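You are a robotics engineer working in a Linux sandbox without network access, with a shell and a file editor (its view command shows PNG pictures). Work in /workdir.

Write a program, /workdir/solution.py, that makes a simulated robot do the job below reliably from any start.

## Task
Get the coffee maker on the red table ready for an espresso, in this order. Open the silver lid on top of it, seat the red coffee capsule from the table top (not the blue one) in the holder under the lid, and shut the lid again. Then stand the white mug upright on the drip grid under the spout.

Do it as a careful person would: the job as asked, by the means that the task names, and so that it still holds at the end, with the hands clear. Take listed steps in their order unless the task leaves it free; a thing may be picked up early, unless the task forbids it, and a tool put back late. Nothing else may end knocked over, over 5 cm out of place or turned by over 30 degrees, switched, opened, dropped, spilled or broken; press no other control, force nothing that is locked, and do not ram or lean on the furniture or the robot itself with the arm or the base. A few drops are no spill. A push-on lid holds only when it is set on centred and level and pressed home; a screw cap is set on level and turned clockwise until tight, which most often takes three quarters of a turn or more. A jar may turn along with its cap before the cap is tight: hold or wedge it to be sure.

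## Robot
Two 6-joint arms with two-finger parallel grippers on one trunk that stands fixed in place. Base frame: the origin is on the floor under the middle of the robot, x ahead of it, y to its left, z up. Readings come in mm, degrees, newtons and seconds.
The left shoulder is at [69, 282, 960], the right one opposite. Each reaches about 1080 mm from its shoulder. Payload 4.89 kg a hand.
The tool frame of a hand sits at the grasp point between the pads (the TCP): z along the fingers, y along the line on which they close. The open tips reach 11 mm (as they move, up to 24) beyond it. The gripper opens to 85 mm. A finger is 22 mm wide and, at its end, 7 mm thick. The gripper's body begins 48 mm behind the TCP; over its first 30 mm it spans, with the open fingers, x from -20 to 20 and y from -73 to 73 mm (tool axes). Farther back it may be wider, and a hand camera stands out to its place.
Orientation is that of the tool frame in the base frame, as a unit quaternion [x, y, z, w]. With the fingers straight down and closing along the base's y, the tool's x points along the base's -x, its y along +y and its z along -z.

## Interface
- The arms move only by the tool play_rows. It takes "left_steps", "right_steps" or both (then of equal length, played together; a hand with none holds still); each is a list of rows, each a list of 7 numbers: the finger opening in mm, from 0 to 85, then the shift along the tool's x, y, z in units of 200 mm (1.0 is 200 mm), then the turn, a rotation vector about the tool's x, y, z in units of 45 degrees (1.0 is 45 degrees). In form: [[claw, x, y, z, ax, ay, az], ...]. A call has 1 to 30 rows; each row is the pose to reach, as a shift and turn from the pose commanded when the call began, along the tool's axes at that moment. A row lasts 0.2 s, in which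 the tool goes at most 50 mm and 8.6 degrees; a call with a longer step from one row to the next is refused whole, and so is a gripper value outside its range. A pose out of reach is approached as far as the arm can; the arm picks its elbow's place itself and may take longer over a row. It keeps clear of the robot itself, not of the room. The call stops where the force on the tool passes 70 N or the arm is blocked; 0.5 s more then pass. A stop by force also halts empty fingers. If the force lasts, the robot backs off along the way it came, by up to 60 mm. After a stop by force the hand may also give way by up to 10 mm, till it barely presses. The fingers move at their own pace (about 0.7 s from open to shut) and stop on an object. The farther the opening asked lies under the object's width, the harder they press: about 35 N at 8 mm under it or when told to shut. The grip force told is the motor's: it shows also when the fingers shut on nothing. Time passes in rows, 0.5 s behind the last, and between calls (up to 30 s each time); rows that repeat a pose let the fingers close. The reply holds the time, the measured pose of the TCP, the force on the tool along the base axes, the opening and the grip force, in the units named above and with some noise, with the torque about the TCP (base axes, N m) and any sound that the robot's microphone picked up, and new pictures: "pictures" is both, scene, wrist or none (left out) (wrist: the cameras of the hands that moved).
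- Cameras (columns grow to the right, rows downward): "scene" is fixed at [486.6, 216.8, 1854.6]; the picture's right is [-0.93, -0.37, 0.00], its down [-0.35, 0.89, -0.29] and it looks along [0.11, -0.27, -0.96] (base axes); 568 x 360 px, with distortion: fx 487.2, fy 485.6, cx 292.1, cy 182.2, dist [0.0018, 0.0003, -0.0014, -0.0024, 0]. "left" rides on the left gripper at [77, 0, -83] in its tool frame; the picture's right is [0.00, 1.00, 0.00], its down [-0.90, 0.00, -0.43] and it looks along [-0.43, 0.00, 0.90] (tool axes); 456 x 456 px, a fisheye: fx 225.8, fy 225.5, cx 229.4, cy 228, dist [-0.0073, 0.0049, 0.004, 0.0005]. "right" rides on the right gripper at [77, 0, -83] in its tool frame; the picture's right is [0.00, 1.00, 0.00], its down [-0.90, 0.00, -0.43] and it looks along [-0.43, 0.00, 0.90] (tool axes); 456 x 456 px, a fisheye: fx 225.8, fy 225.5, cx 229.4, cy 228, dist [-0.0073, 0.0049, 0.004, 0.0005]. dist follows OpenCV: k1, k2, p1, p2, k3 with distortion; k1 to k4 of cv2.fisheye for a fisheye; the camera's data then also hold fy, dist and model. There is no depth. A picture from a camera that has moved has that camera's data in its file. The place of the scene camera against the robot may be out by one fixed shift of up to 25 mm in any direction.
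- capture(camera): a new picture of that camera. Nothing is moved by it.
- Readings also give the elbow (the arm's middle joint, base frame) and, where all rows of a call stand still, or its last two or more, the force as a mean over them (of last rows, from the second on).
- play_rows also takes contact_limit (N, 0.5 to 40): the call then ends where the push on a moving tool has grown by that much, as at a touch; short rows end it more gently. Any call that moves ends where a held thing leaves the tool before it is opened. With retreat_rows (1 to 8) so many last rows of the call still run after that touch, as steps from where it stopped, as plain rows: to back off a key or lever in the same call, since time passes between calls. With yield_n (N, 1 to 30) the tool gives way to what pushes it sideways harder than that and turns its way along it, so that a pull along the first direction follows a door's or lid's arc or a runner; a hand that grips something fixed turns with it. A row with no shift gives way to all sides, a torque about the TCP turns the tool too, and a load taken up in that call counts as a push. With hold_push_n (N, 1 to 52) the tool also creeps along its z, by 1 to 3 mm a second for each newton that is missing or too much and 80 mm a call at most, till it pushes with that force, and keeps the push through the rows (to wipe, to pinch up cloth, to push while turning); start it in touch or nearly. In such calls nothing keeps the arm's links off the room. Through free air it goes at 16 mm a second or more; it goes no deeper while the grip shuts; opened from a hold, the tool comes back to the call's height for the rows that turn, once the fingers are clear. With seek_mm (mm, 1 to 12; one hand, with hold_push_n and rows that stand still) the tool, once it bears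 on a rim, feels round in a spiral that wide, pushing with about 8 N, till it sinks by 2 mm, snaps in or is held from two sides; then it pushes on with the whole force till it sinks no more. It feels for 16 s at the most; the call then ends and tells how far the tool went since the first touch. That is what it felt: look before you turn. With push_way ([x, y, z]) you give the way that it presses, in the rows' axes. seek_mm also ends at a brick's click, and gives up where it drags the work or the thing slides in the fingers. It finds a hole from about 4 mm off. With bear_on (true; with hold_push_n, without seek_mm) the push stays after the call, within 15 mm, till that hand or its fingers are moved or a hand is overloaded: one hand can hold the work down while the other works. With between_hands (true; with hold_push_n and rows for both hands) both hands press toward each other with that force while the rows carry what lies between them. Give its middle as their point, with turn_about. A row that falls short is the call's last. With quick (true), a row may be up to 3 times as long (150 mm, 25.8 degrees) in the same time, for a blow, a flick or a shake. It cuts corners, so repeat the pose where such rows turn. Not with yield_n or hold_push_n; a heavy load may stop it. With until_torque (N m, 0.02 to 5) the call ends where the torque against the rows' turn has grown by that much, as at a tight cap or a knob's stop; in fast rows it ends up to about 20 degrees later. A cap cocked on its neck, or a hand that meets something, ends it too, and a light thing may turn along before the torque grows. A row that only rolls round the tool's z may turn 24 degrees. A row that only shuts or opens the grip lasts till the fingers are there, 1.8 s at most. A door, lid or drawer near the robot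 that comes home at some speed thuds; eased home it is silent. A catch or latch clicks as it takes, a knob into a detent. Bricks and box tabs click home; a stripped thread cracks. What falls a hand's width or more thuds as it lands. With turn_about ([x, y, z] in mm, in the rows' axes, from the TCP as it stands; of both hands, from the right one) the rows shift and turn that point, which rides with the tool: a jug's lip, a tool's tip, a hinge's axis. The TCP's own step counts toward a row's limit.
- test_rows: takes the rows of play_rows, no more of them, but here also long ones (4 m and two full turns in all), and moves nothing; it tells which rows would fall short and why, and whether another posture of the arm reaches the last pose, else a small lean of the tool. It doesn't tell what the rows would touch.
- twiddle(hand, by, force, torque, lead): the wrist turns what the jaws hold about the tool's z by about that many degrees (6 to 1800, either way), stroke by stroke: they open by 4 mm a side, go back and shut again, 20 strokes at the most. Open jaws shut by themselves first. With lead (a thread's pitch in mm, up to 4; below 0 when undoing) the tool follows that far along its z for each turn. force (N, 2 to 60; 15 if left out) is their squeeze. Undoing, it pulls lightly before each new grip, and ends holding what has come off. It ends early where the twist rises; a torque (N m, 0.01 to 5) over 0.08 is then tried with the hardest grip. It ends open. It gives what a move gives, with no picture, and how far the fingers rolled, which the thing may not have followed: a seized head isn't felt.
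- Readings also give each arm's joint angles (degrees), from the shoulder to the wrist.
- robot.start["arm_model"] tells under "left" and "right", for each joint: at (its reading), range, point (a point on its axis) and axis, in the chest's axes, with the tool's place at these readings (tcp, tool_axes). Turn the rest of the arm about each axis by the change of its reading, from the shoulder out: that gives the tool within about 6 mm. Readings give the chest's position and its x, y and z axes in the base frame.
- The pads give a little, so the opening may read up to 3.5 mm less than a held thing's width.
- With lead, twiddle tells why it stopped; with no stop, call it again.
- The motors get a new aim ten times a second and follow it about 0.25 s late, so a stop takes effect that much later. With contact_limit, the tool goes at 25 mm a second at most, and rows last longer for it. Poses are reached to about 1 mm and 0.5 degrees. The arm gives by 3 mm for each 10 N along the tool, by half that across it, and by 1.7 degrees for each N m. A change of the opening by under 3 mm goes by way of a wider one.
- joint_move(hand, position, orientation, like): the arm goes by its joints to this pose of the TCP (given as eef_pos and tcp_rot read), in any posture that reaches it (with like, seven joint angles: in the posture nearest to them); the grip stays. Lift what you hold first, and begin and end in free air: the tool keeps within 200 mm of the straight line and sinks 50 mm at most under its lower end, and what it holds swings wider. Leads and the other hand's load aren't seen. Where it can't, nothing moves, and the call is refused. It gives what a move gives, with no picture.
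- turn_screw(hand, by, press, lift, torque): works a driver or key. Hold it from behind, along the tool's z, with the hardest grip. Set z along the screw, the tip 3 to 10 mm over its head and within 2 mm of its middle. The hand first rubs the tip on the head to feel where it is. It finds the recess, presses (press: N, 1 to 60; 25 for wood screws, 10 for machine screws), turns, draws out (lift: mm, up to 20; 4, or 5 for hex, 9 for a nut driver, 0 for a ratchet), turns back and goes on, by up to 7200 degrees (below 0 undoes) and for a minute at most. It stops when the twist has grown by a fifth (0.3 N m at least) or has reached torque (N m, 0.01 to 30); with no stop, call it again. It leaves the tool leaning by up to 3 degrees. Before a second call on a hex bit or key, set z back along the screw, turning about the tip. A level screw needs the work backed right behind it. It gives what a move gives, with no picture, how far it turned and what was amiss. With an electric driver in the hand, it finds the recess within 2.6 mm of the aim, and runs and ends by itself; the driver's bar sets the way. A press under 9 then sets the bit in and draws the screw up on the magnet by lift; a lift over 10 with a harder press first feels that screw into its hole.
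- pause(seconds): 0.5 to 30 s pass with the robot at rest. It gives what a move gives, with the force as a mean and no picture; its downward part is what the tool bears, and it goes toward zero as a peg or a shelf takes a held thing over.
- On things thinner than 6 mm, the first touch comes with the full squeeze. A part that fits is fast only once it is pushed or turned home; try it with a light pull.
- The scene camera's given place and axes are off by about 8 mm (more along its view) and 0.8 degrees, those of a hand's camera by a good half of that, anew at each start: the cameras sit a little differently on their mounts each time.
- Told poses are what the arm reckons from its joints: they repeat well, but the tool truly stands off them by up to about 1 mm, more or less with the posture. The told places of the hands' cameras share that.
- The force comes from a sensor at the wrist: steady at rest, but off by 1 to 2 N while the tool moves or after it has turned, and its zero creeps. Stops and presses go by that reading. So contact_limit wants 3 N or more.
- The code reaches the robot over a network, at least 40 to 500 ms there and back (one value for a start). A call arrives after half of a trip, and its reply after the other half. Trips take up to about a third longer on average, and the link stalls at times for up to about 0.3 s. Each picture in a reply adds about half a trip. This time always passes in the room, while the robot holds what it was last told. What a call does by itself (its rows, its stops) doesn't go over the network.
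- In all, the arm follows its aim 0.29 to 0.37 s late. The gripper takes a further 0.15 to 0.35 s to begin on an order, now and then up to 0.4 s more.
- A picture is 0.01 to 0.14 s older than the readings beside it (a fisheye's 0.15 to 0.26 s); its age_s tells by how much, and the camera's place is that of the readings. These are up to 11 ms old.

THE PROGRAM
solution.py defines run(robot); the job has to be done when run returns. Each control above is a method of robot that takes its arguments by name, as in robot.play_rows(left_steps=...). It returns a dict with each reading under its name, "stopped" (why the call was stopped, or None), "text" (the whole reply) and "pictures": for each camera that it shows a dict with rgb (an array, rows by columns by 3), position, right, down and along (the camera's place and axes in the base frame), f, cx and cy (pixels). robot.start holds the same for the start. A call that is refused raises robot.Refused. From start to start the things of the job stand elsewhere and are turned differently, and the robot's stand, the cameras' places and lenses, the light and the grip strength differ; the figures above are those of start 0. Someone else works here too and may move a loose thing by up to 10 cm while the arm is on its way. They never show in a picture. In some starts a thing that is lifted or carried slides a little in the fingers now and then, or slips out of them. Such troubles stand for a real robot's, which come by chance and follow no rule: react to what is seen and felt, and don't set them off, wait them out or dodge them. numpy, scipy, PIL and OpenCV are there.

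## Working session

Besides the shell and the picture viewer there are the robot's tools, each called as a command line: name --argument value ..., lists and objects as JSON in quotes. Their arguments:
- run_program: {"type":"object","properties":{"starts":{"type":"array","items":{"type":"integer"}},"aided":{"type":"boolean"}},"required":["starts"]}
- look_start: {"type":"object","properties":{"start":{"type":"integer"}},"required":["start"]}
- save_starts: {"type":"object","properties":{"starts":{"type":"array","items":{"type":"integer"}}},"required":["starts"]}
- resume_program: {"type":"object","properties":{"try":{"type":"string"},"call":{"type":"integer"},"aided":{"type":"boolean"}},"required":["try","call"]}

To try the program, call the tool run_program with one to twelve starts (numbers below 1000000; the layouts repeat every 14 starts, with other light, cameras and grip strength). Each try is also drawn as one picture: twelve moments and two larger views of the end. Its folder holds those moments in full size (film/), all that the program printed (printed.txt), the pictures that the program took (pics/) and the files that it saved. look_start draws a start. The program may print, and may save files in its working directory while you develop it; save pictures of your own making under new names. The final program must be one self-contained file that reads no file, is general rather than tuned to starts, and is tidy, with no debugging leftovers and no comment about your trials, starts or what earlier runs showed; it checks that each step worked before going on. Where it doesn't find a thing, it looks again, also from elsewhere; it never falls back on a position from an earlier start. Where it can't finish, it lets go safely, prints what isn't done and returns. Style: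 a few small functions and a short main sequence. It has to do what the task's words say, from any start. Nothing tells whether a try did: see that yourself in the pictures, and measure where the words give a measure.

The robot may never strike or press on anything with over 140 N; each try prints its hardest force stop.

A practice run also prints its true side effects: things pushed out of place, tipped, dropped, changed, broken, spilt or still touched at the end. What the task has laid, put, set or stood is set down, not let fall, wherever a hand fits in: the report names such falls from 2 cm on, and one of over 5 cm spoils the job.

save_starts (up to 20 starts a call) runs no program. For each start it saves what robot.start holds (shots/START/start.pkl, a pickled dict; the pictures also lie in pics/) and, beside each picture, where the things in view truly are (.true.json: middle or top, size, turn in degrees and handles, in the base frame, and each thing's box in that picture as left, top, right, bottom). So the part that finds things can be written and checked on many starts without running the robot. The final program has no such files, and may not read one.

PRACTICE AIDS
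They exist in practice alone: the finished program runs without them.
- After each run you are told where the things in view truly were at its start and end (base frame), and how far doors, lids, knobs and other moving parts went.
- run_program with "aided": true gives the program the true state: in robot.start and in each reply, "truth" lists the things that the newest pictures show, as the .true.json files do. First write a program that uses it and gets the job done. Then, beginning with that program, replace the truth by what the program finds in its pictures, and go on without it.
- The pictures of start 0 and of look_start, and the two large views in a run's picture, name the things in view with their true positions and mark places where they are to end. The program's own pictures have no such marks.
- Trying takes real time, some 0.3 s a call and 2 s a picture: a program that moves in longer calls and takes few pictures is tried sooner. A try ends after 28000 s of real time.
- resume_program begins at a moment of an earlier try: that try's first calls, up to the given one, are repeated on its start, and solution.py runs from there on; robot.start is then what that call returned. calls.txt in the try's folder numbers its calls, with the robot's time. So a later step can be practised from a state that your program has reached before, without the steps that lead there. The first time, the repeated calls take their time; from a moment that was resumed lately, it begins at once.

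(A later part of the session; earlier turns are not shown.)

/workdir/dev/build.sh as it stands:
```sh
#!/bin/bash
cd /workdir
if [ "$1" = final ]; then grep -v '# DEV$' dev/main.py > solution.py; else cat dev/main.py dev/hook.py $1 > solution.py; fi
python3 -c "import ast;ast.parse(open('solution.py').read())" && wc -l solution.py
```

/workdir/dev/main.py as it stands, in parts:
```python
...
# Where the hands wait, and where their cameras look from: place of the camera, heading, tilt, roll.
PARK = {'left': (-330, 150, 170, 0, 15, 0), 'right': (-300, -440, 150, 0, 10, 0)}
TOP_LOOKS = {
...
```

```bash
cd /workdir && cut -c1-330 runs/028_start322/trace.txt | tail -70
```

```text
    0 rough 0.84 [ 795.  135. 1040.] 0
   14   move left [-127.1    0.4  184.5    0.    12.     0. ] off [ 0.3  0.4 -0.3] gap 85.2 F [0.1, 0.3, 0.4] guard 12 
   14 near 0.79 [ 0. -6. -1.  0.]
   14   travel [0. 0. 0.] [0. 0. 0.] cost max 0 sum 0
   18   move right [-300.  -440.1  149.7    0.    10.     0. ] off [ 0.  -0.1 -0.3] gap 85.2 F [0.7, 0.4, -1.3] guard None 
   19   move left [-109.7    0.3  132.1    0.    10.     0. ] off [0.1 0.3 0.5] gap 85.2 F [0.0, 0.3, 0.6] guard None 
   23   move left [-83.9  22.4 115.4 -32.   26.  -64. ] off [-0.5 -0.5 -0.5] gap 85.2 F [-0.3, 0.2, 1.9] guard None 
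   27   move left [ -59.6   42.9  102.3  -60.    40.  -120. ] off [0.7 0.2 0.6] gap 85.2 F [-1.6, -0.8, 2.5] guard None 
   32   move left [-71.1   6.8  99.1 -29.9  40.  -31.5] off [-0.4 -0.7 -0.5] gap 85.2 F [0.1, 1.7, 0.1] guard None 
   36   move left [-82.4 -27.7  96.8   0.2  40.   57.1] off [-0.5  0.1 -0. ] gap 85.2 F [2.7, 2.0, -1.8] guard None 
   40   move left [-90.9 -56.8  95.   25.   40.  130. ] off [0.2 0.1 0.4] gap 85.2 F [3.8, 2.1, -3.5] guard None 
   40   travel [-110.  -40.   40.] [0. 0. 0.] cost max 70 sum 70
   44   move left [-265.6   26.3  152.1   12.5   27.5   65. ] off [-0.2 -0.3 -0.4] gap 85.2 F [2.4, 1.4, -2.0] guard None 
   48   move left [-330.5  149.4  170.4    0.    15.     0. ] off [-0.5 -0.6  0.4] gap 85.2 F [0.6, 0.4, 0.1] guard None 
   51   move right [-131.1  -33.6  142.3   30.    36.     0. ] off [-2.3  0.9 -0.8] gap 85.2 F [1.4, -0.9, -1.8] guard None 
   57   move right [-153.6   21.1   94.    10.    42.  -125. ] off [-0.   0.   0.2] gap 85.2 F [-1.7, -4.8, -1.9] guard None 
   62   move right [-119.   -14.    93.7   38.8   42.     5.7] off [ 0.4  0.  -0.2] gap 85.2 F [0.8, -0.9, -2.1] guard None 
   68   move right [-88.6 -46.   94.5  65.   42.  125. ] off [-0.4  0.1  0.7] gap 85.2 F [2.1, 3.0, 1.1] guard None 
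   68   travel [-110.  -40.   40.] [0. 0. 0.] cost max 181 sum 201
   72   move right [-249.7 -263.2  141.3   32.5   26.    62.5] off [-0.4 -0.2 -1. ] gap 85.2 F [1.2, 2.5, -1.4] guard None 
   77   move right [-299.6 -440.1  150.5    0.    10.     0. ] off [ 0.4 -0.1  0.5] gap 85.2 F [0.8, 0.2, -0.1] guard None 
   77   top [0.96, 0.93, 1.0, 0.68, 0.92, 0.88]
   77 mounts [ 4.  -0.8 -0.8  0.4 -0.7 -0.5] [ 0.2  4.1  0.4  0.6 -0.2 -1.1]
   77 cal [ 1.1 -0.  -0.4 -0.9]
   77 REACH [745. 235.] R looks right hand would fall short: row 6, 7, 8, 9, 10, 11, 12 (row 6: the arm would meet the other arm; short by 9.0 mm and 13.0 degrees; another posture of the arm reaches the last pose)
   77 REACH [745. 235.] R seat right hand would fall short: row 3, 4, 5 (row 3: the arm would meet the other arm; short by 29.0 mm and 0.0 degrees; another posture of the arm reaches the last pose)
   77 REACH [745. 285.] R looks right hand would fall short: row 5, 6, 7, 8, 9, 10, 11, 12, 13, 14, 15 (row 5: the arm would meet the other arm; short by 10.0 mm and 14.0 degrees; another posture of the arm reaches the last pose)
   77 REACH [745. 285.] R seat right hand would fall short: row 3, 4, 5 (row 3: the arm would meet the other arm; short by 80.0 mm and 0.0 degrees; another posture of the arm reaches the last pose)
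   77 REACH [745. 285.] R mug right hand would fall short: row 8 (row 8: the arm would meet the other arm; short by 11.0 mm and 2.0 degrees; another posture of the arm reaches the last pose)
   77 REACH [795. 235.] R looks right hand would fall short: row 7, 8, 9, 10 (row 7: the arm would meet the other arm; short by 7.0 mm and 10.0 degrees; another posture of the arm reaches the last pose)
   77 REACH [795. 285.] R looks right hand would fall short: row 5, 6, 7, 8, 9, 10, 11, 12 (row 5: the arm would meet the other arm; short by 3.0 mm and 5.0 degrees; another posture of the arm reaches the last pose)
   77 REACH [795. 285.] R mug right hand would fall short: row 8 (row 8: the arm would meet the other arm; short by 19.0 mm and 3.0 degrees; another posture of the arm reaches the last pose)
   77 REACH [845. 235.] R looks right hand would fall short: row 8, 9 (row 8: the arm would meet the other arm; short by 7.0 mm and 9.0 degrees; another posture of the arm reaches the last pose)
   77 REACH [845. 285.] R looks right hand would fall short: row 7, 8, 9, 10, 11 (row 7: the arm would meet the other arm; short by 16.0 mm and 23.0 degrees; another posture of the arm reaches the last pose)
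   77 REACH [895. 285.] R looks right hand would fall short: row 3, 4, 5, 6, 7, 8, 9, 10 (row 3: joint 3 at its end (1 is at the shoulder); short by 5.0 mm and 0.0 degrees; another posture of the arm reaches the last pose)
   77 REACH [895. 285.] R seat right hand would fall short: row 3, 4, 5, 6 (row 3: joint 3 at its end (1 is at the shoulder); short by 21.0 mm and 0.0 degrees; another posture of the arm reaches the last pose)
   77 REACH [945.  85.] L shut left hand would fall short: row 2, 3, 4 (row 2: joint 3 at its end (1 is at the shoulder); short by 54.0 mm and 0.0 degrees; another posture of the arm reaches the last pose)
   77 REACH [945. 135.] L shut left hand would fall short: row 2 (row 2: joint 3 at its end (1 is at the shoulder); short by 32.0 mm and 0.0 degrees; another posture of the arm reaches the last pose)
   77 REACH [945. 235.] R looks right hand would fall short: row 3, 4, 5, 6, 7, 8, 9 (row 3: joint 3 at its end (1 is at the shoulder); short by 7.0 mm and 0.0 degrees; another posture of the arm reaches the last pose)
   77 REACH [945. 235.] R seat right hand would fall short: row 3, 4, 5, 6 (row 3: joint 3 at its end (1 is at the shoulder); short by 21.0 mm and 0.0 degrees; no clear posture reaches the last pose from here; it does with the tool turned by [21.0, -22.0, 0.0] degrees about the base axes)
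   77 REACH [945. 235.] R mug right hand would fall short: row 4 (row 4: joint 3 at its end (1 is at the shoulder); short by 10.0 mm and 3.0 degrees; another posture of the arm reaches the last pose)
   77 REACH [945. 285.] R looks right hand would fall short: row 3, 4, 5, 6, 7, 8, 9, 10, 11, 12, 13, 14, 15, 16, 17, 18, 19 (row 3: joint 3 at its end (1 is at the shoulder); short by 51.0 mm and 3.0 degrees; no clear posture reaches the last pose from here)
   77 REACH [945. 285.] R seat right hand would fall short: row 3, 4, 5, 6 (row 3: joint 3 at its end (1 is at the shoulder); short by 70.0 mm and 0.0 degrees; no clear posture reaches the last pose from here)
   77 REACH [945. 285.] R mug right hand would fall short: row 4 (row 4: joint 3 at its end (1 is at the shoulder); short by 29.0 mm and 9.0 degrees; another posture of the arm reaches the last pose)
   90   grip left 85 85.2
   94   move left [-352.   138.1  237.3    0.9   15.     0. ] off [ 0.1  0.5 -0.1] gap 85.2 F [-0.3, -0.5, -0.5] guard 10 
   95   grip right 85 85.2
   99   move right [-305.4 -450.9  218.6    0.9   10.     0. ] off [ 0.1  0.3 -0.2] gap 85.2 F [0.0, 0.9, -0.2] guard 10 
```

```bash
cd /workdir && sed -i "s/PARK = {'left': (-330, 150, 170, 0, 15, 0)/PARK = {'left': (-330, 200, 170, 0, 15, 0)/" dev/main.py && dev/build.sh final && diff dev/final_b.py solution.py; cp solution.py dev/final_c.py
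```

```text
802 solution.py
52c52
< PARK = {'left': (-330, 150, 170, 0, 15, 0), 'right': (-250, -330, 100, 0, 10, 0)}
---
> PARK = {'left': (-330, 200, 170, 0, 15, 0), 'right': (-300, -440, 150, 0, 10, 0)}
416,418c416,418
<             if reply['stopped']:
<                 return False
<         return np.linalg.norm((self.pose - poses[-1])[:3]) < 8
---
>             if reply['stopped'] or 'out of reach' in reply['text']:
>                 break
>         return not reply['stopped'] and np.linalg.norm((self.pose - poses[-1])[:3]) < 8
487a488
>             right.park()
```

run_program --starts '[324,325,326,327,328,329,330,331,332,333,334,335]'

```text
start 324: the program ran to its end; ended at 311 s after 147 calls; force stops 0; side effects: none; picture: runs/029_start324/film.png
truly, at the start (base frame, mm): coffee maker lid middle [778.0, 185.0, 1003.0], turned to -0.0 degrees (shut 0.0, open 100.0); coffee capsule middle [735.0, -10.0, 734.0], turned 95.0 degrees; mug middle [762.0, -219.0, 769.0], turned -14.0 degrees; coffee maker cup stand top [758.0, 184.0, 732.0], turned -90.0 degrees
truly, at the end (base frame, mm): coffee maker lid middle [777.0, 185.0, 1004.0], turned to 0.9 degrees (shut 0.0, open 100.0); mug middle [765.0, 199.0, 780.0], turned 67.0 degrees; coffee maker cup stand top [758.0, 184.0, 732.0], turned -90.0 degrees
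truly, parts that move: coffee maker lid turns from 0 (shut) to 100 (open) degrees: -0 at the start, -0 to 97 on the way, 0.9 at the end; lungo button slides from 0 (shut) to 2 (open) mm: -0 at the start, -0 to -0 on the way, -0 at the end; espresso button slides from 0 (shut) to 2 (open) mm: -0 at the start, -0 to -0 on the way, -0 at the end; yellow bottle lamp button slides from 0 (shut) to 2 (open) mm: -0 at the start, -0 to -0 on the way, -0 at the end; upper red drawer slides from 0 (shut) to 240 (open) mm: 0 at the start, 0 to 0 on the way, 0 at the end; lower red drawer slides from 0 (shut) to 240 (open) mm: 0 at the start, 0 to 0 on the way, 0 at the end

start 325: the program ran to its end; ended at 400 s after 172 calls; force stops 0; side effects: none; picture: runs/029_start325/film.png
truly, at the start (base frame, mm): coffee maker lid middle [728.0, 135.0, 1003.0], turned to -0.0 degrees (shut 0.0, open 100.0); coffee capsule middle [750.0, -3.0, 734.0], turned -158.0 degrees; mug middle [807.0, -211.0, 769.0], turned -119.0 degrees; coffee maker cup stand top [708.0, 134.0, 732.0], turned -90.0 degrees
truly, at the end (base frame, mm): coffee maker lid middle [727.0, 135.0, 1004.0], turned to 0.9 degrees (shut 0.0, open 100.0); mug middle [712.0, 150.0, 780.0], turned 70.0 degrees; coffee maker cup stand top [708.0, 134.0, 732.0], turned -90.0 degrees
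truly, parts that move: coffee maker lid turns from 0 (shut) to 100 (open) degrees: -0 at the start, -0 to 97.7 on the way, 0.9 at the end; lungo button slides from 0 (shut) to 2 (open) mm: -0 at the start, -0 to -0 on the way, -0 at the end; espresso button slides from 0 (shut) to 2 (open) mm: -0 at the start, -0 to -0 on the way, -0 at the end; yellow bottle lamp button slides from 0 (shut) to 2 (open) mm: -0 at the start, -0 to -0 on the way, -0 at the end; upper red drawer slides from 0 (shut) to 240 (open) mm: 0 at the start, 0 to 0 on the way, 0 at the end; lower red drawer slides from 0 (shut) to 240 (open) mm: 0 at the start, 0 to 0 on the way, 0 at the end

start 326: the program ran to its end; ended at 350 s after 152 calls; force stops 0; side effects: none; picture: runs/029_start326/film.png
truly, at the start (base frame, mm): coffee maker lid middle [778.0, 185.0, 1003.0], turned to -0.0 degrees (shut 0.0, open 100.0); coffee capsule middle [753.0, 41.0, 734.0], turned -47.0 degrees; mug middle [849.0, -184.0, 770.0], turned -50.0 degrees; coffee maker cup stand top [758.0, 184.0, 732.0], turned -90.0 degrees
truly, at the end (base frame, mm): coffee maker lid middle [777.0, 185.0, 1004.0], turned to 0.9 degrees (shut 0.0, open 100.0); mug middle [763.0, 200.0, 780.0], turned 68.0 degrees; coffee maker cup stand top [758.0, 184.0, 732.0], turned -90.0 degrees
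truly, parts that move: coffee maker lid turns from 0 (shut) to 100 (open) degrees: -0 at the start, -0 to 96.5 on the way, 0.9 at the end; espresso button slides from 0 (shut) to 2 (open) mm: -0 at the start, -0 to -0 on the way, -0 at the end; lungo button slides from 0 (shut) to 2 (open) mm: -0 at the start, -0 to -0 on the way, -0 at the end; yellow bottle lamp button slides from 0 (shut) to 2 (open) mm: -0 at the start, -0 to -0 on the way, -0 at the end; upper red drawer slides from 0 (shut) to 240 (open) mm: 0 at the start, 0 to 0 on the way, 0 at the end; lower red drawer slides from 0 (shut) to 240 (open) mm: 0 at the start, 0 to 0 on the way, 0 at the end

start 327: the program ran to its end; ended at 309 s after 144 calls; force stops 0; side effects: none; picture: runs/029_start327/film.png
truly, at the start (base frame, mm): coffee maker lid middle [728.0, 135.0, 1003.0], turned to -0.0 degrees (shut 0.0, open 100.0); coffee capsule middle [733.0, 7.0, 734.0], turned 109.0 degrees; mug middle [747.0, -208.0, 769.0], turned 57.0 degrees; coffee maker cup stand top [708.0, 134.0, 732.0], turned -90.0 degrees
truly, at the end (base frame, mm): coffee maker lid middle [727.0, 135.0, 1004.0], turned to 0.9 degrees (shut 0.0, open 100.0); mug middle [715.0, 150.0, 780.0], turned 68.0 degrees; coffee maker cup stand top [708.0, 134.0, 732.0], turned -90.0 degrees
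truly, parts that move: coffee maker lid turns from 0 (shut) to 100 (open) degrees: -0 at the start, -0 to 97.4 on the way, 0.9 at the end; espresso button slides from 0 (shut) to 2 (open) mm: -0 at the start, -0 to -0 on the way, -0 at the end; lungo button slides from 0 (shut) to 2 (open) mm: -0 at the start, -0 to -0 on the way, -0 at the end; yellow bottle lamp button slides from 0 (shut) to 2 (open) mm: -0 at the start, -0 to -0 on the way, -0 at the end; upper red drawer slides from 0 (shut) to 240 (open) mm: 0 at the start, 0 to 0 on the way, 0 at the end; lower red drawer slides from 0 (shut) to 240 (open) mm: 0 at the start, 0 to 0 on the way, 0 at the end

start 328: the program ran to its end; ended at 317 s after 155 calls; force stops 0; side effects: none; picture: runs/029_start328/film.png
truly, at the start (base frame, mm): coffee maker lid middle [828.0, 235.0, 1003.0], turned to -0.0 degrees (shut 0.0, open 100.0); coffee capsule middle [852.0, 61.0, 734.0], turned -1.0 degrees; mug middle [853.0, -92.0, 769.0], turned -129.0 degrees; coffee maker cup stand top [808.0, 234.0, 732.0], turned -90.0 degrees
truly, at the end (base frame, mm): coffee maker lid middle [827.0, 235.0, 1004.0], turned to 0.9 degrees (shut 0.0, open 100.0); mug middle [815.0, 251.0, 780.0], turned 69.0 degrees; coffee maker cup stand top [808.0, 234.0, 732.0], turned -90.0 degrees
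truly, parts that move: coffee maker lid turns from 0 (shut) to 100 (open) degrees: -0 at the start, -0 to 97.5 on the way, 0.9 at the end; lungo button slides from 0 (shut) to 2 (open) mm: -0 at the start, -0 to -0 on the way, -0 at the end; espresso button slides from 0 (shut) to 2 (open) mm: -0 at the start, -0 to -0 on the way, -0 at the end; yellow bottle lamp button slides from 0 (shut) to 2 (open) mm: -0 at the start, -0 to -0 on the way, -0 at the end; upper red drawer slides from 0 (shut) to 240 (open) mm: 0 at the start, 0 to 0 on the way, 0 at the end; lower red drawer slides from 0 (shut) to 240 (open) mm: 0 at the start, 0 to 0 on the way, 0 at the end

start 329: the program ran to its end; ended at 380 s after 165 calls; force stops 0; side effects: none; picture: runs/029_start329/film.png
truly, at the start (base frame, mm): coffee maker lid middle [778.0, 185.0, 1003.0], turned to -0.0 degrees (shut 0.0, open 100.0); coffee capsule middle [752.0, -8.0, 734.0], turned 0.0 degrees; mug middle [805.0, -206.0, 769.0], turned -96.0 degrees; coffee maker cup stand top [758.0, 184.0, 732.0], turned -90.0 degrees
truly, at the end (base frame, mm): coffee maker lid middle [777.0, 185.0, 1004.0], turned to 0.9 degrees (shut 0.0, open 100.0); mug middle [763.0, 200.0, 780.0], turned 70.0 degrees; coffee maker cup stand top [758.0, 184.0, 732.0], turned -90.0 degrees
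truly, parts that move: coffee maker lid turns from 0 (shut) to 100 (open) degrees: -0 at the start, -0 to 96.9 on the way, 0.9 at the end; lungo button slides from 0 (shut) to 2 (open) mm: -0 at the start, -0 to -0 on the way, -0 at the end; espresso button slides from 0 (shut) to 2 (open) mm: -0 at the start, -0 to -0 on the way, -0 at the end; yellow bottle lamp button slides from 0 (shut) to 2 (open) mm: -0 at the start, -0 to -0 on the way, -0 at the end; upper red drawer slides from 0 (shut) to 240 (open) mm: 0 at the start, 0 to 0 on the way, 0 at the end; lower red drawer slides from 0 (shut) to 240 (open) mm: 0 at the start, 0 to 0 on the way, 0 at the end

start 330: the program ran to its end; ended at 373 s after 152 calls; force stops 0; side effects: none; picture: runs/029_start330/film.png
truly, at the start (base frame, mm): coffee maker lid middle [828.0, 135.0, 1003.0], turned to -0.0 degrees (shut 0.0, open 100.0); coffee capsule middle [793.0, -81.0, 734.0], turned 112.0 degrees; mug middle [844.0, -244.0, 769.0], turned -94.0 degrees; coffee maker cup stand top [808.0, 134.0, 732.0], turned -90.0 degrees
truly, at the end (base frame, mm): coffee maker lid middle [827.0, 135.0, 1004.0], turned to 0.9 degrees (shut 0.0, open 100.0); mug middle [814.0, 151.0, 780.0], turned 67.0 degrees; coffee maker cup stand top [808.0, 134.0, 732.0], turned -90.0 degrees
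truly, parts that move: coffee maker lid turns from 0 (shut) to 100 (open) degrees: -0 at the start, -0 to 96.8 on the way, 0.9 at the end; lungo button slides from 0 (shut) to 2 (open) mm: -0 at the start, -0 to -0 on the way, -0 at the end; espresso button slides from 0 (shut) to 2 (open) mm: -0 at the start, -0 to -0 on the way, -0 at the end; yellow bottle lamp button slides from 0 (shut) to 2 (open) mm: -0 at the start, -0 to -0 on the way, -0 at the end; upper red drawer slides from 0 (shut) to 240 (open) mm: 0 at the start, 0 to 0 on the way, 0 at the end; lower red drawer slides from 0 (shut) to 240 (open) mm: 0 at the start, 0 to 0 on the way, 0 at the end

start 331: the program ran to its end; ended at 333 s after 144 calls; force stops 0; side effects: none; picture: runs/029_start331/film.png
truly, at the start (base frame, mm): coffee maker lid middle [778.0, 185.0, 1003.0], turned to -0.0 degrees (shut 0.0, open 100.0); coffee capsule middle [735.0, 45.0, 734.0], turned 34.0 degrees; mug middle [770.0, -104.0, 769.0], turned 3.0 degrees; coffee maker cup stand top [758.0, 184.0, 732.0], turned -90.0 degrees
truly, at the end (base frame, mm): coffee maker lid middle [778.0, 185.0, 1004.0], turned to 0.9 degrees (shut 0.0, open 100.0); mug middle [767.0, 201.0, 780.0], turned 68.0 degrees; coffee maker cup stand top [759.0, 184.0, 732.0], turned -90.0 degrees
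truly, parts that move: coffee maker lid turns from 0 (shut) to 100 (open) degrees: -0 at the start, -0 to 97.7 on the way, 0.9 at the end; lungo button slides from 0 (shut) to 2 (open) mm: -0 at the start, -0 to -0 on the way, -0 at the end; espresso button slides from 0 (shut) to 2 (open) mm: -0 at the start, -0 to -0 on the way, -0 at the end; yellow bottle lamp button slides from 0 (shut) to 2 (open) mm: -0 at the start, -0 to -0 on the way, -0 at the end; upper red drawer slides from 0 (shut) to 240 (open) mm: 0 at the start, 0 to 0 on the way, 0 at the end; lower red drawer slides from 0 (shut) to 240 (open) mm: 0 at the start, 0 to 0 on the way, 0 at the end

start 332: the program ran to its end; ended at 325 s after 147 calls; force stops 0; side effects: none; picture: runs/029_start332/film.png
truly, at the start (base frame, mm): coffee maker lid middle [778.0, 135.0, 1003.0], turned to -0.0 degrees (shut 0.0, open 100.0); coffee capsule middle [751.0, 6.0, 734.0], turned -51.0 degrees; mug middle [830.0, -278.0, 770.0], turned 167.0 degrees; coffee maker cup stand top [758.0, 134.0, 732.0], turned -90.0 degrees
truly, at the end (base frame, mm): coffee maker lid middle [778.0, 135.0, 1004.0], turned to 0.9 degrees (shut 0.0, open 100.0); mug middle [764.0, 151.0, 780.0], turned 71.0 degrees; coffee maker cup stand top [759.0, 134.0, 732.0], turned -90.0 degrees
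truly, parts that move: coffee maker lid turns from 0 (shut) to 100 (open) degrees: -0 at the start, -0 to 97.5 on the way, 0.9 at the end; lungo button slides from 0 (shut) to 2 (open) mm: -0 at the start, -0 to -0 on the way, -0 at the end; espresso button slides from 0 (shut) to 2 (open) mm: -0 at the start, -0 to -0 on the way, -0 at the end; yellow bottle lamp button slides from 0 (shut) to 2 (open) mm: -0 at the start, -0 to -0 on the way, -0 at the end; upper red drawer slides from 0 (shut) to 240 (open) mm: 0 at the start, 0 to 0 on the way, 0 at the end; lower red drawer slides from 0 (shut) to 240 (open) mm: 0 at the start, 0 to 0 on the way, 0 at the end

start 333: the program ran to its end; ended at 317 s after 151 calls; force stops 0; side effects: none; picture: runs/029_start333/film.png
truly, at the start (base frame, mm): coffee maker lid middle [728.0, 135.0, 1003.0], turned to -0.0 degrees (shut 0.0, open 100.0); coffee capsule middle [746.0, -37.0, 734.0], turned 177.0 degrees; mug middle [772.0, -275.0, 770.0], turned -63.0 degrees; coffee maker cup stand top [708.0, 134.0, 732.0], turned -90.0 degrees
truly, at the end (base frame, mm): coffee maker lid middle [727.0, 135.0, 1004.0], turned to 0.9 degrees (shut 0.0, open 100.0); mug middle [714.0, 150.0, 780.0], turned 67.0 degrees; coffee maker cup stand top [708.0, 134.0, 732.0], turned -90.0 degrees
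truly, parts that move: coffee maker lid turns from 0 (shut) to 100 (open) degrees: -0 at the start, -0 to 97.5 on the way, 0.9 at the end; espresso button slides from 0 (shut) to 2 (open) mm: -0 at the start, -0 to -0 on the way, -0 at the end; lungo button slides from 0 (shut) to 2 (open) mm: -0 at the start, -0 to -0 on the way, -0 at the end; yellow bottle lamp button slides from 0 (shut) to 2 (open) mm: -0 at the start, -0 to -0 on the way, -0 at the end; upper red drawer slides from 0 (shut) to 240 (open) mm: 0 at the start, 0 to 0 on the way, 0 at the end; lower red drawer slides from 0 (shut) to 240 (open) mm: 0 at the start, 0 to 0 on the way, 0 at the end

start 334: the program ran to its end; ended at 329 s after 149 calls; force stops 0; side effects: none; picture: runs/029_start334/film.png
truly, at the start (base frame, mm): coffee maker lid middle [778.0, 135.0, 1003.0], turned to -0.0 degrees (shut 0.0, open 100.0); coffee capsule middle [792.0, -63.0, 734.0], turned -3.0 degrees; mug middle [846.0, -248.0, 770.0], turned -49.0 degrees; coffee maker cup stand top [758.0, 134.0, 732.0], turned -90.0 degrees
truly, at the end (base frame, mm): coffee maker lid middle [777.0, 135.0, 1004.0], turned to 0.9 degrees (shut 0.0, open 100.0); mug middle [765.0, 150.0, 780.0], turned 66.0 degrees; coffee maker cup stand top [758.0, 134.0, 732.0], turned -90.0 degrees
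truly, parts that move: coffee maker lid turns from 0 (shut) to 100 (open) degrees: -0 at the start, -0 to 97.4 on the way, 0.9 at the end; lungo button slides from 0 (shut) to 2 (open) mm: -0 at the start, -0 to -0 on the way, -0 at the end; espresso button slides from 0 (shut) to 2 (open) mm: -0 at the start, -0 to -0 on the way, -0 at the end; yellow bottle lamp button slides from 0 (shut) to 2 (open) mm: -0 at the start, -0 to -0 on the way, -0 at the end; upper red drawer slides from 0 (shut) to 240 (open) mm: 0 at the start, 0 to 0 on the way, 0 at the end; lower red drawer slides from 0 (shut) to 240 (open) mm: 0 at the start, 0 to 0 on the way, 0 at the end

start 335: the program ran to its end; ended at 351 s after 162 calls; force stops 0; side effects: none; picture: runs/029_start335/film.png
truly, at the start (base frame, mm): coffee maker lid middle [728.0, 135.0, 1003.0], turned to -0.0 degrees (shut 0.0, open 100.0); coffee capsule middle [697.0, 9.0, 734.0], turned 41.0 degrees; mug middle [783.0, -163.0, 769.0], turned 39.0 degrees; coffee maker cup stand top [708.0, 134.0, 732.0], turned -90.0 degrees
truly, at the end (base frame, mm): coffee maker lid middle [727.0, 135.0, 1004.0], turned to 0.9 degrees (shut 0.0, open 100.0); mug middle [714.0, 150.0, 780.0], turned 68.0 degrees; coffee maker cup stand top [708.0, 134.0, 732.0], turned -90.0 degrees
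truly, parts that move: coffee maker lid turns from 0 (shut) to 100 (open) degrees: -0 at the start, -0 to 96.6 on the way, 0.9 at the end; lungo button slides from 0 (shut) to 2 (open) mm: -0 at the start, -0 to -0 on the way, -0 at the end; espresso button slides from 0 (shut) to 2 (open) mm: -0 at the start, -0 to -0 on the way, -0 at the end; yellow bottle lamp button slides from 0 (shut) to 2 (open) mm: -0 at the start, -0 to -0 on the way, -0 at the end; upper red drawer slides from 0 (shut) to 240 (open) mm: 0 at the start, 0 to 0 on the way, 0 at the end; lower red drawer slides from 0 (shut) to 240 (open) mm: 0 at the start, 0 to 0 on the way, 0 at the end
```

```bash
cd /workdir && python3 dev/check.py 029
```

```text
324 capsule approaches 1 holder looks 1 mug top grips 1 side grips 1 left pics 7 
325 capsule approaches 1 holder looks 1 mug top grips 2 side grips 1 left pics 7 
326 capsule approaches 1 holder looks 1 mug top grips 1 side grips 1 left pics 7 
327 capsule approaches 1 holder looks 1 mug top grips 1 side grips 1 left pics 7 
328 capsule approaches 1 holder looks 1 mug top grips 1 side grips 1 left pics 7 
329 capsule approaches 2 holder looks 1 mug top grips 1 side grips 1 left pics 7 
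330 capsule approaches 1 holder looks 1 mug top grips 1 side grips 1 left pics 7 
331 capsule approaches 1 holder looks 1 mug top grips 1 side grips 1 left pics 7 
332 capsule approaches 1 holder looks 1 mug top grips 1 side grips 1 left pics 7 
333 capsule approaches 1 holder looks 1 mug top grips 1 side grips 1 left pics 7 
334 capsule approaches 1 holder looks 1 mug top grips 1 side grips 1 left pics 7 
335 capsule approaches 2 holder looks 1 mug top grips 1 side grips 1 left pics 7 
```

View /workdir/v/check.png

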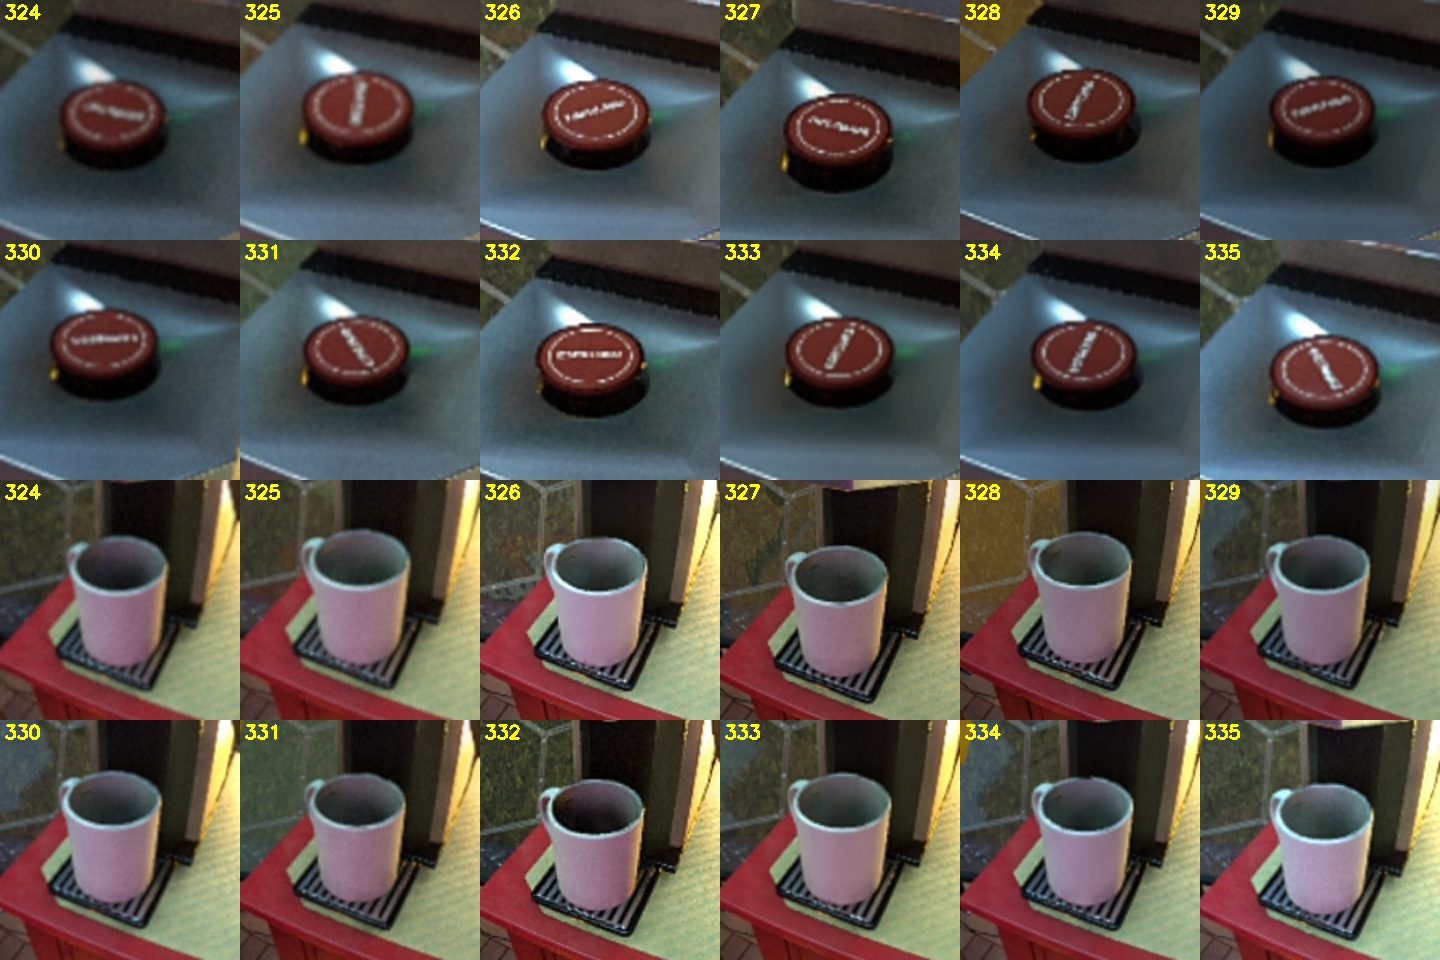

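run_program --starts '[336,337,338,339,340,341,342,343,344,345,346,347]'

```text
start 336: the program ran to its end; ended at 340 s after 165 calls; force stops 0; side effects: none; picture: runs/030_start336/film.png
truly, at the start (base frame, mm): coffee maker lid middle [728.0, 135.0, 1003.0], turned to -0.0 degrees (shut 0.0, open 100.0); coffee capsule middle [717.0, -11.0, 734.0], turned -49.0 degrees; mug middle [803.0, -152.0, 769.0], turned -140.0 degrees; coffee maker cup stand top [708.0, 134.0, 732.0], turned -90.0 degrees
truly, at the end (base frame, mm): coffee maker lid middle [727.0, 135.0, 1004.0], turned to 0.9 degrees (shut 0.0, open 100.0); mug middle [716.0, 149.0, 780.0], turned 68.0 degrees; coffee maker cup stand top [708.0, 134.0, 732.0], turned -90.0 degrees
truly, parts that move: coffee maker lid turns from 0 (shut) to 100 (open) degrees: -0 at the start, -0 to 97.6 on the way, 0.9 at the end; lungo button slides from 0 (shut) to 2 (open) mm: -0 at the start, -0 to -0 on the way, -0 at the end; espresso button slides from 0 (shut) to 2 (open) mm: -0 at the start, -0 to -0 on the way, -0 at the end; yellow bottle lamp button slides from 0 (shut) to 2 (open) mm: -0 at the start, -0 to -0 on the way, -0 at the end; upper red drawer slides from 0 (shut) to 240 (open) mm: 0 at the start, 0 to 0 on the way, 0 at the end; lower red drawer slides from 0 (shut) to 240 (open) mm: 0 at the start, 0 to 0 on the way, 0 at the end

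start 337: the program ran to its end; ended at 345 s after 167 calls; force stops 0; side effects: none; picture: runs/030_start337/film.png
truly, at the start (base frame, mm): coffee maker lid middle [828.0, 135.0, 1003.0], turned to -0.0 degrees (shut 0.0, open 100.0); coffee capsule middle [855.0, -34.0, 734.0], turned -95.0 degrees; mug middle [850.0, -275.0, 769.0], turned -164.0 degrees; coffee maker cup stand top [808.0, 134.0, 732.0], turned -90.0 degrees
truly, at the end (base frame, mm): coffee maker lid middle [828.0, 135.0, 1004.0], turned to 0.9 degrees (shut 0.0, open 100.0); mug middle [814.0, 152.0, 780.0], turned 69.0 degrees; coffee maker cup stand top [809.0, 134.0, 732.0], turned -90.0 degrees
truly, parts that move: coffee maker lid turns from 0 (shut) to 100 (open) degrees: -0 at the start, -0 to 97.9 on the way, 0.9 at the end; lungo button slides from 0 (shut) to 2 (open) mm: -0 at the start, -0 to -0 on the way, -0 at the end; espresso button slides from 0 (shut) to 2 (open) mm: -0 at the start, -0 to -0 on the way, -0 at the end; yellow bottle lamp button slides from 0 (shut) to 2 (open) mm: -0 at the start, -0 to -0 on the way, -0 at the end; upper red drawer slides from 0 (shut) to 240 (open) mm: 0 at the start, 0 to 0 on the way, 0 at the end; lower red drawer slides from 0 (shut) to 240 (open) mm: 0 at the start, 0 to 0 on the way, 0 at the end

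start 338: the program ran to its end; ended at 310 s after 146 calls; force stops 0; side effects: none; picture: runs/030_start338/film.png
truly, at the start (base frame, mm): coffee maker lid middle [778.0, 185.0, 1003.0], turned to -0.0 degrees (shut 0.0, open 100.0); coffee capsule middle [735.0, -10.0, 734.0], turned 95.0 degrees; mug middle [762.0, -219.0, 769.0], turned -14.0 degrees; coffee maker cup stand top [758.0, 184.0, 732.0], turned -90.0 degrees
truly, at the end (base frame, mm): coffee maker lid middle [777.0, 185.0, 1004.0], turned to 0.9 degrees (shut 0.0, open 100.0); mug middle [764.0, 200.0, 780.0], turned 69.0 degrees; coffee maker cup stand top [758.0, 184.0, 732.0], turned -90.0 degrees
truly, parts that move: coffee maker lid turns from 0 (shut) to 100 (open) degrees: -0 at the start, -0 to 97 on the way, 0.9 at the end; espresso button slides from 0 (shut) to 2 (open) mm: -0 at the start, -0 to -0 on the way, -0 at the end; lungo button slides from 0 (shut) to 2 (open) mm: -0 at the start, -0 to -0 on the way, -0 at the end; yellow bottle lamp button slides from 0 (shut) to 2 (open) mm: -0 at the start, -0 to -0 on the way, -0 at the end; upper red drawer slides from 0 (shut) to 240 (open) mm: 0 at the start, 0 to 0 on the way, 0 at the end; lower red drawer slides from 0 (shut) to 240 (open) mm: 0 at the start, 0 to 0 on the way, 0 at the end

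start 339: the program ran to its end; ended at 380 s after 148 calls; force stops 0; side effects: none; picture: runs/030_start339/film.png
truly, at the start (base frame, mm): coffee maker lid middle [728.0, 135.0, 1003.0], turned to -0.0 degrees (shut 0.0, open 100.0); coffee capsule middle [750.0, -3.0, 734.0], turned -158.0 degrees; mug middle [807.0, -212.0, 769.0], turned -119.0 degrees; coffee maker cup stand top [708.0, 134.0, 732.0], turned -90.0 degrees
truly, at the end (base frame, mm): coffee maker lid middle [728.0, 135.0, 1004.0], turned to 0.9 degrees (shut 0.0, open 100.0); mug middle [714.0, 151.0, 780.0], turned 68.0 degrees; coffee maker cup stand top [709.0, 134.0, 732.0], turned -90.0 degrees
truly, parts that move: coffee maker lid turns from 0 (shut) to 100 (open) degrees: -0 at the start, -0 to 97.8 on the way, 0.9 at the end; espresso button slides from 0 (shut) to 2 (open) mm: -0 at the start, -0 to -0 on the way, -0 at the end; lungo button slides from 0 (shut) to 2 (open) mm: -0 at the start, -0 to -0 on the way, -0 at the end; yellow bottle lamp button slides from 0 (shut) to 2 (open) mm: -0 at the start, -0 to -0 on the way, -0 at the end; upper red drawer slides from 0 (shut) to 240 (open) mm: 0 at the start, 0 to 0 on the way, 0 at the end; lower red drawer slides from 0 (shut) to 240 (open) mm: 0 at the start, 0 to 0 on the way, 0 at the end

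start 340: the program ran to its end; ended at 306 s after 149 calls; force stops 0; side effects: none; picture: runs/030_start340/film.png
truly, at the start (base frame, mm): coffee maker lid middle [778.0, 185.0, 1003.0], turned to -0.0 degrees (shut 0.0, open 100.0); coffee capsule middle [753.0, 41.0, 734.0], turned -47.0 degrees; mug middle [849.0, -184.0, 770.0], turned -50.0 degrees; coffee maker cup stand top [758.0, 184.0, 732.0], turned -90.0 degrees
truly, at the end (base frame, mm): coffee maker lid middle [778.0, 185.0, 1004.0], turned to 1.0 degrees (shut 0.0, open 100.0); mug middle [764.0, 199.0, 780.0], turned 69.0 degrees; coffee maker cup stand top [758.0, 184.0, 732.0], turned -90.0 degrees
truly, parts that move: coffee maker lid turns from 0 (shut) to 100 (open) degrees: -0 at the start, -0 to 97.5 on the way, 1 at the end; lungo button slides from 0 (shut) to 2 (open) mm: -0 at the start, -0 to -0 on the way, -0 at the end; espresso button slides from 0 (shut) to 2 (open) mm: -0 at the start, -0 to -0 on the way, -0 at the end; yellow bottle lamp button slides from 0 (shut) to 2 (open) mm: -0 at the start, -0 to -0 on the way, -0 at the end; upper red drawer slides from 0 (shut) to 240 (open) mm: 0 at the start, 0 to 0 on the way, 0 at the end; lower red drawer slides from 0 (shut) to 240 (open) mm: 0 at the start, 0 to 0 on the way, 0 at the end

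start 341: the program ran to its end; ended at 332 s after 144 calls; force stops 0; side effects: none; picture: runs/030_start341/film.png
truly, at the start (base frame, mm): coffee maker lid middle [728.0, 135.0, 1003.0], turned to -0.0 degrees (shut 0.0, open 100.0); coffee capsule middle [733.0, 7.0, 734.0], turned 109.0 degrees; mug middle [747.0, -208.0, 769.0], turned 57.0 degrees; coffee maker cup stand top [708.0, 134.0, 732.0], turned -90.0 degrees
truly, at the end (base frame, mm): coffee maker lid middle [727.0, 135.0, 1004.0], turned to 0.9 degrees (shut 0.0, open 100.0); mug middle [714.0, 151.0, 780.0], turned 68.0 degrees; coffee maker cup stand top [708.0, 134.0, 732.0], turned -90.0 degrees
truly, parts that move: coffee maker lid turns from 0 (shut) to 100 (open) degrees: -0 at the start, -0 to 97.2 on the way, 0.9 at the end; lungo button slides from 0 (shut) to 2 (open) mm: -0 at the start, -0 to -0 on the way, -0 at the end; espresso button slides from 0 (shut) to 2 (open) mm: -0 at the start, -0 to -0 on the way, -0 at the end; yellow bottle lamp button slides from 0 (shut) to 2 (open) mm: -0 at the start, -0 to -0 on the way, -0 at the end; upper red drawer slides from 0 (shut) to 240 (open) mm: 0 at the start, 0 to 0 on the way, 0 at the end; lower red drawer slides from 0 (shut) to 240 (open) mm: 0 at the start, 0 to 0 on the way, 0 at the end

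start 342: the program ran to its end; ended at 319 s after 152 calls; force stops 0; side effects: none; picture: runs/030_start342/film.png
truly, at the start (base frame, mm): coffee maker lid middle [828.0, 235.0, 1003.0], turned to -0.0 degrees (shut 0.0, open 100.0); coffee capsule middle [852.0, 61.0, 734.0], turned 0.0 degrees; mug middle [853.0, -92.0, 769.0], turned -129.0 degrees; coffee maker cup stand top [808.0, 234.0, 732.0], turned -90.0 degrees
truly, at the end (base frame, mm): coffee maker lid middle [827.0, 235.0, 1004.0], turned to 0.9 degrees (shut 0.0, open 100.0); mug middle [814.0, 250.0, 780.0], turned 67.0 degrees; coffee maker cup stand top [808.0, 234.0, 732.0], turned -90.0 degrees
truly, parts that move: coffee maker lid turns from 0 (shut) to 100 (open) degrees: -0 at the start, -0 to 97.5 on the way, 0.9 at the end; lungo button slides from 0 (shut) to 2 (open) mm: -0 at the start, -0 to -0 on the way, -0 at the end; espresso button slides from 0 (shut) to 2 (open) mm: -0 at the start, -0 to -0 on the way, -0 at the end; yellow bottle lamp button slides from 0 (shut) to 2 (open) mm: -0 at the start, -0 to -0 on the way, -0 at the end; upper red drawer slides from 0 (shut) to 240 (open) mm: 0 at the start, 0 to 0 on the way, 0 at the end; lower red drawer slides from 0 (shut) to 240 (open) mm: 0 at the start, 0 to 0 on the way, 0 at the end

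start 343: the program ran to its end; ended at 330 s after 149 calls; force stops 0; side effects: none; picture: runs/030_start343/film.png
truly, at the start (base frame, mm): coffee maker lid middle [778.0, 185.0, 1003.0], turned to -0.0 degrees (shut 0.0, open 100.0); coffee capsule middle [752.0, -8.0, 734.0], turned 0.0 degrees; mug middle [805.0, -206.0, 769.0], turned -96.0 degrees; coffee maker cup stand top [758.0, 184.0, 732.0], turned -90.0 degrees
truly, at the end (base frame, mm): coffee maker lid middle [778.0, 185.0, 1004.0], turned to 0.9 degrees (shut 0.0, open 100.0); mug middle [765.0, 202.0, 780.0], turned 67.0 degrees; coffee maker cup stand top [758.0, 184.0, 732.0], turned -90.0 degrees
truly, parts that move: coffee maker lid turns from 0 (shut) to 100 (open) degrees: -0 at the start, -0 to 97.7 on the way, 0.9 at the end; lungo button slides from 0 (shut) to 2 (open) mm: -0 at the start, -0 to -0 on the way, -0 at the end; espresso button slides from 0 (shut) to 2 (open) mm: -0 at the start, -0 to -0 on the way, -0 at the end; yellow bottle lamp button slides from 0 (shut) to 2 (open) mm: -0 at the start, -0 to -0 on the way, -0 at the end; upper red drawer slides from 0 (shut) to 240 (open) mm: 0 at the start, 0 to 0 on the way, 0 at the end; lower red drawer slides from 0 (shut) to 240 (open) mm: 0 at the start, 0 to 0 on the way, 0 at the end

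start 344: the program ran to its end; ended at 330 s after 149 calls; force stops 0; side effects: none; picture: runs/030_start344/film.png
truly, at the start (base frame, mm): coffee maker lid middle [828.0, 135.0, 1003.0], turned to -0.0 degrees (shut 0.0, open 100.0); coffee capsule middle [793.0, -81.0, 734.0], turned 112.0 degrees; mug middle [844.0, -244.0, 769.0], turned -94.0 degrees; coffee maker cup stand top [808.0, 134.0, 732.0], turned -90.0 degrees
truly, at the end (base frame, mm): coffee maker lid middle [828.0, 135.0, 1004.0], turned to 0.9 degrees (shut 0.0, open 100.0); mug middle [815.0, 150.0, 780.0], turned 67.0 degrees; coffee maker cup stand top [808.0, 134.0, 732.0], turned -90.0 degrees
truly, parts that move: coffee maker lid turns from 0 (shut) to 100 (open) degrees: -0 at the start, -0 to 97.7 on the way, 0.9 at the end; lungo button slides from 0 (shut) to 2 (open) mm: -0 at the start, -0 to -0 on the way, -0 at the end; espresso button slides from 0 (shut) to 2 (open) mm: -0 at the start, -0 to -0 on the way, -0 at the end; yellow bottle lamp button slides from 0 (shut) to 2 (open) mm: -0 at the start, -0 to -0 on the way, -0 at the end; upper red drawer slides from 0 (shut) to 240 (open) mm: 0 at the start, 0 to 0 on the way, 0 at the end; lower red drawer slides from 0 (shut) to 240 (open) mm: 0 at the start, 0 to 0 on the way, 0 at the end

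start 345: the program ran to its end; ended at 336 s after 167 calls; force stops 0; side effects: none; picture: runs/030_start345/film.png
truly, at the start (base frame, mm): coffee maker lid middle [778.0, 185.0, 1003.0], turned to -0.0 degrees (shut 0.0, open 100.0); coffee capsule middle [735.0, 45.0, 734.0], turned 34.0 degrees; mug middle [770.0, -104.0, 769.0], turned 3.0 degrees; coffee maker cup stand top [758.0, 184.0, 732.0], turned -90.0 degrees
truly, at the end (base frame, mm): coffee maker lid middle [777.0, 185.0, 1004.0], turned to 0.9 degrees (shut 0.0, open 100.0); mug middle [764.0, 201.0, 780.0], turned 71.0 degrees; coffee maker cup stand top [758.0, 184.0, 732.0], turned -90.0 degrees
truly, parts that move: coffee maker lid turns from 0 (shut) to 100 (open) degrees: -0 at the start, -0 to 97.2 on the way, 0.9 at the end; espresso button slides from 0 (shut) to 2 (open) mm: -0 at the start, -0 to -0 on the way, -0 at the end; lungo button slides from 0 (shut) to 2 (open) mm: -0 at the start, -0 to -0 on the way, -0 at the end; yellow bottle lamp button slides from 0 (shut) to 2 (open) mm: -0 at the start, -0 to -0 on the way, -0 at the end; upper red drawer slides from 0 (shut) to 240 (open) mm: 0 at the start, 0 to 0 on the way, 0 at the end; lower red drawer slides from 0 (shut) to 240 (open) mm: 0 at the start, 0 to 0 on the way, 0 at the end

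start 346: the program ran to its end; ended at 337 s after 165 calls; force stops 0; side effects: none; picture: runs/030_start346/film.png
truly, at the start (base frame, mm): coffee maker lid middle [778.0, 135.0, 1003.0], turned to -0.0 degrees (shut 0.0, open 100.0); coffee capsule middle [751.0, 6.0, 734.0], turned -51.0 degrees; mug middle [830.0, -278.0, 770.0], turned 167.0 degrees; coffee maker cup stand top [758.0, 134.0, 732.0], turned -90.0 degrees
truly, at the end (base frame, mm): coffee maker lid middle [778.0, 135.0, 1004.0], turned to 0.9 degrees (shut 0.0, open 100.0); mug middle [764.0, 151.0, 780.0], turned 70.0 degrees; coffee maker cup stand top [759.0, 134.0, 732.0], turned -90.0 degrees
truly, parts that move: coffee maker lid turns from 0 (shut) to 100 (open) degrees: -0 at the start, -0 to 97.6 on the way, 0.9 at the end; espresso button slides from 0 (shut) to 2 (open) mm: -0 at the start, -0 to -0 on the way, -0 at the end; lungo button slides from 0 (shut) to 2 (open) mm: -0 at the start, -0 to -0 on the way, -0 at the end; yellow bottle lamp button slides from 0 (shut) to 2 (open) mm: -0 at the start, -0 to -0 on the way, -0 at the end; upper red drawer slides from 0 (shut) to 240 (open) mm: 0 at the start, 0 to 0 on the way, 0 at the end; lower red drawer slides from 0 (shut) to 240 (open) mm: 0 at the start, 0 to 0 on the way, 0 at the end

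start 347: the program ran to its end; ended at 359 s after 149 calls; force stops 0; side effects: none; picture: runs/030_start347/film.png
truly, at the start (base frame, mm): coffee maker lid middle [728.0, 135.0, 1003.0], turned to -0.0 degrees (shut 0.0, open 100.0); coffee capsule middle [746.0, -37.0, 734.0], turned 177.0 degrees; mug middle [772.0, -275.0, 770.0], turned -63.0 degrees; coffee maker cup stand top [708.0, 134.0, 732.0], turned -90.0 degrees
truly, at the end (base frame, mm): coffee maker lid middle [727.0, 135.0, 1004.0], turned to 0.9 degrees (shut 0.0, open 100.0); mug middle [715.0, 151.0, 780.0], turned 69.0 degrees; coffee maker cup stand top [708.0, 134.0, 732.0], turned -90.0 degrees
truly, parts that move: coffee maker lid turns from 0 (shut) to 100 (open) degrees: -0 at the start, -0 to 97.1 on the way, 0.9 at the end; espresso button slides from 0 (shut) to 2 (open) mm: -0 at the start, -0 to -0 on the way, -0 at the end; lungo button slides from 0 (shut) to 2 (open) mm: -0 at the start, -0 to -0 on the way, -0 at the end; yellow bottle lamp button slides from 0 (shut) to 2 (open) mm: -0 at the start, -0 to -0 on the way, -0 at the end; upper red drawer slides from 0 (shut) to 240 (open) mm: 0 at the start, 0 to 0 on the way, 0 at the end; lower red drawer slides from 0 (shut) to 240 (open) mm: 0 at the start, 0 to 0 on the way, 0 at the end
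```

```bash
cd /workdir && python3 dev/check.py 030; cmp solution.py dev/final_c.py && echo same; cmp solution.py runs/030_start347/solution.py && echo same2; python3 -m pyflakes solution.py 2>&1 | head
```

```text
336 capsule approaches 2 holder looks 1 mug top grips 1 side grips 1 left pics 7 
337 capsule approaches 2 holder looks 1 mug top grips 1 side grips 1 left pics 7 
338 capsule approaches 1 holder looks 1 mug top grips 1 side grips 1 left pics 7 
339 capsule approaches 1 holder looks 1 mug top grips 1 side grips 1 left pics 7 
340 capsule approaches 1 holder looks 1 mug top grips 1 side grips 1 left pics 7 
341 capsule approaches 1 holder looks 1 mug top grips 1 side grips 1 left pics 7 
342 capsule approaches 1 holder looks 1 mug top grips 1 side grips 1 left pics 7 
343 capsule approaches 1 holder looks 1 mug top grips 1 side grips 1 left pics 7 
344 capsule approaches 1 holder looks 1 mug top grips 1 side grips 1 left pics 7 
345 capsule approaches 1 holder looks 1 mug top grips 1 side grips 2 left pics 7 
346 capsule approaches 2 holder looks 1 mug top grips 1 side grips 1 left pics 7 
347 capsule approaches 1 holder looks 1 mug top grips 1 side grips 1 left pics 7 
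same
same2
python3.13: No module named pyflakes
```

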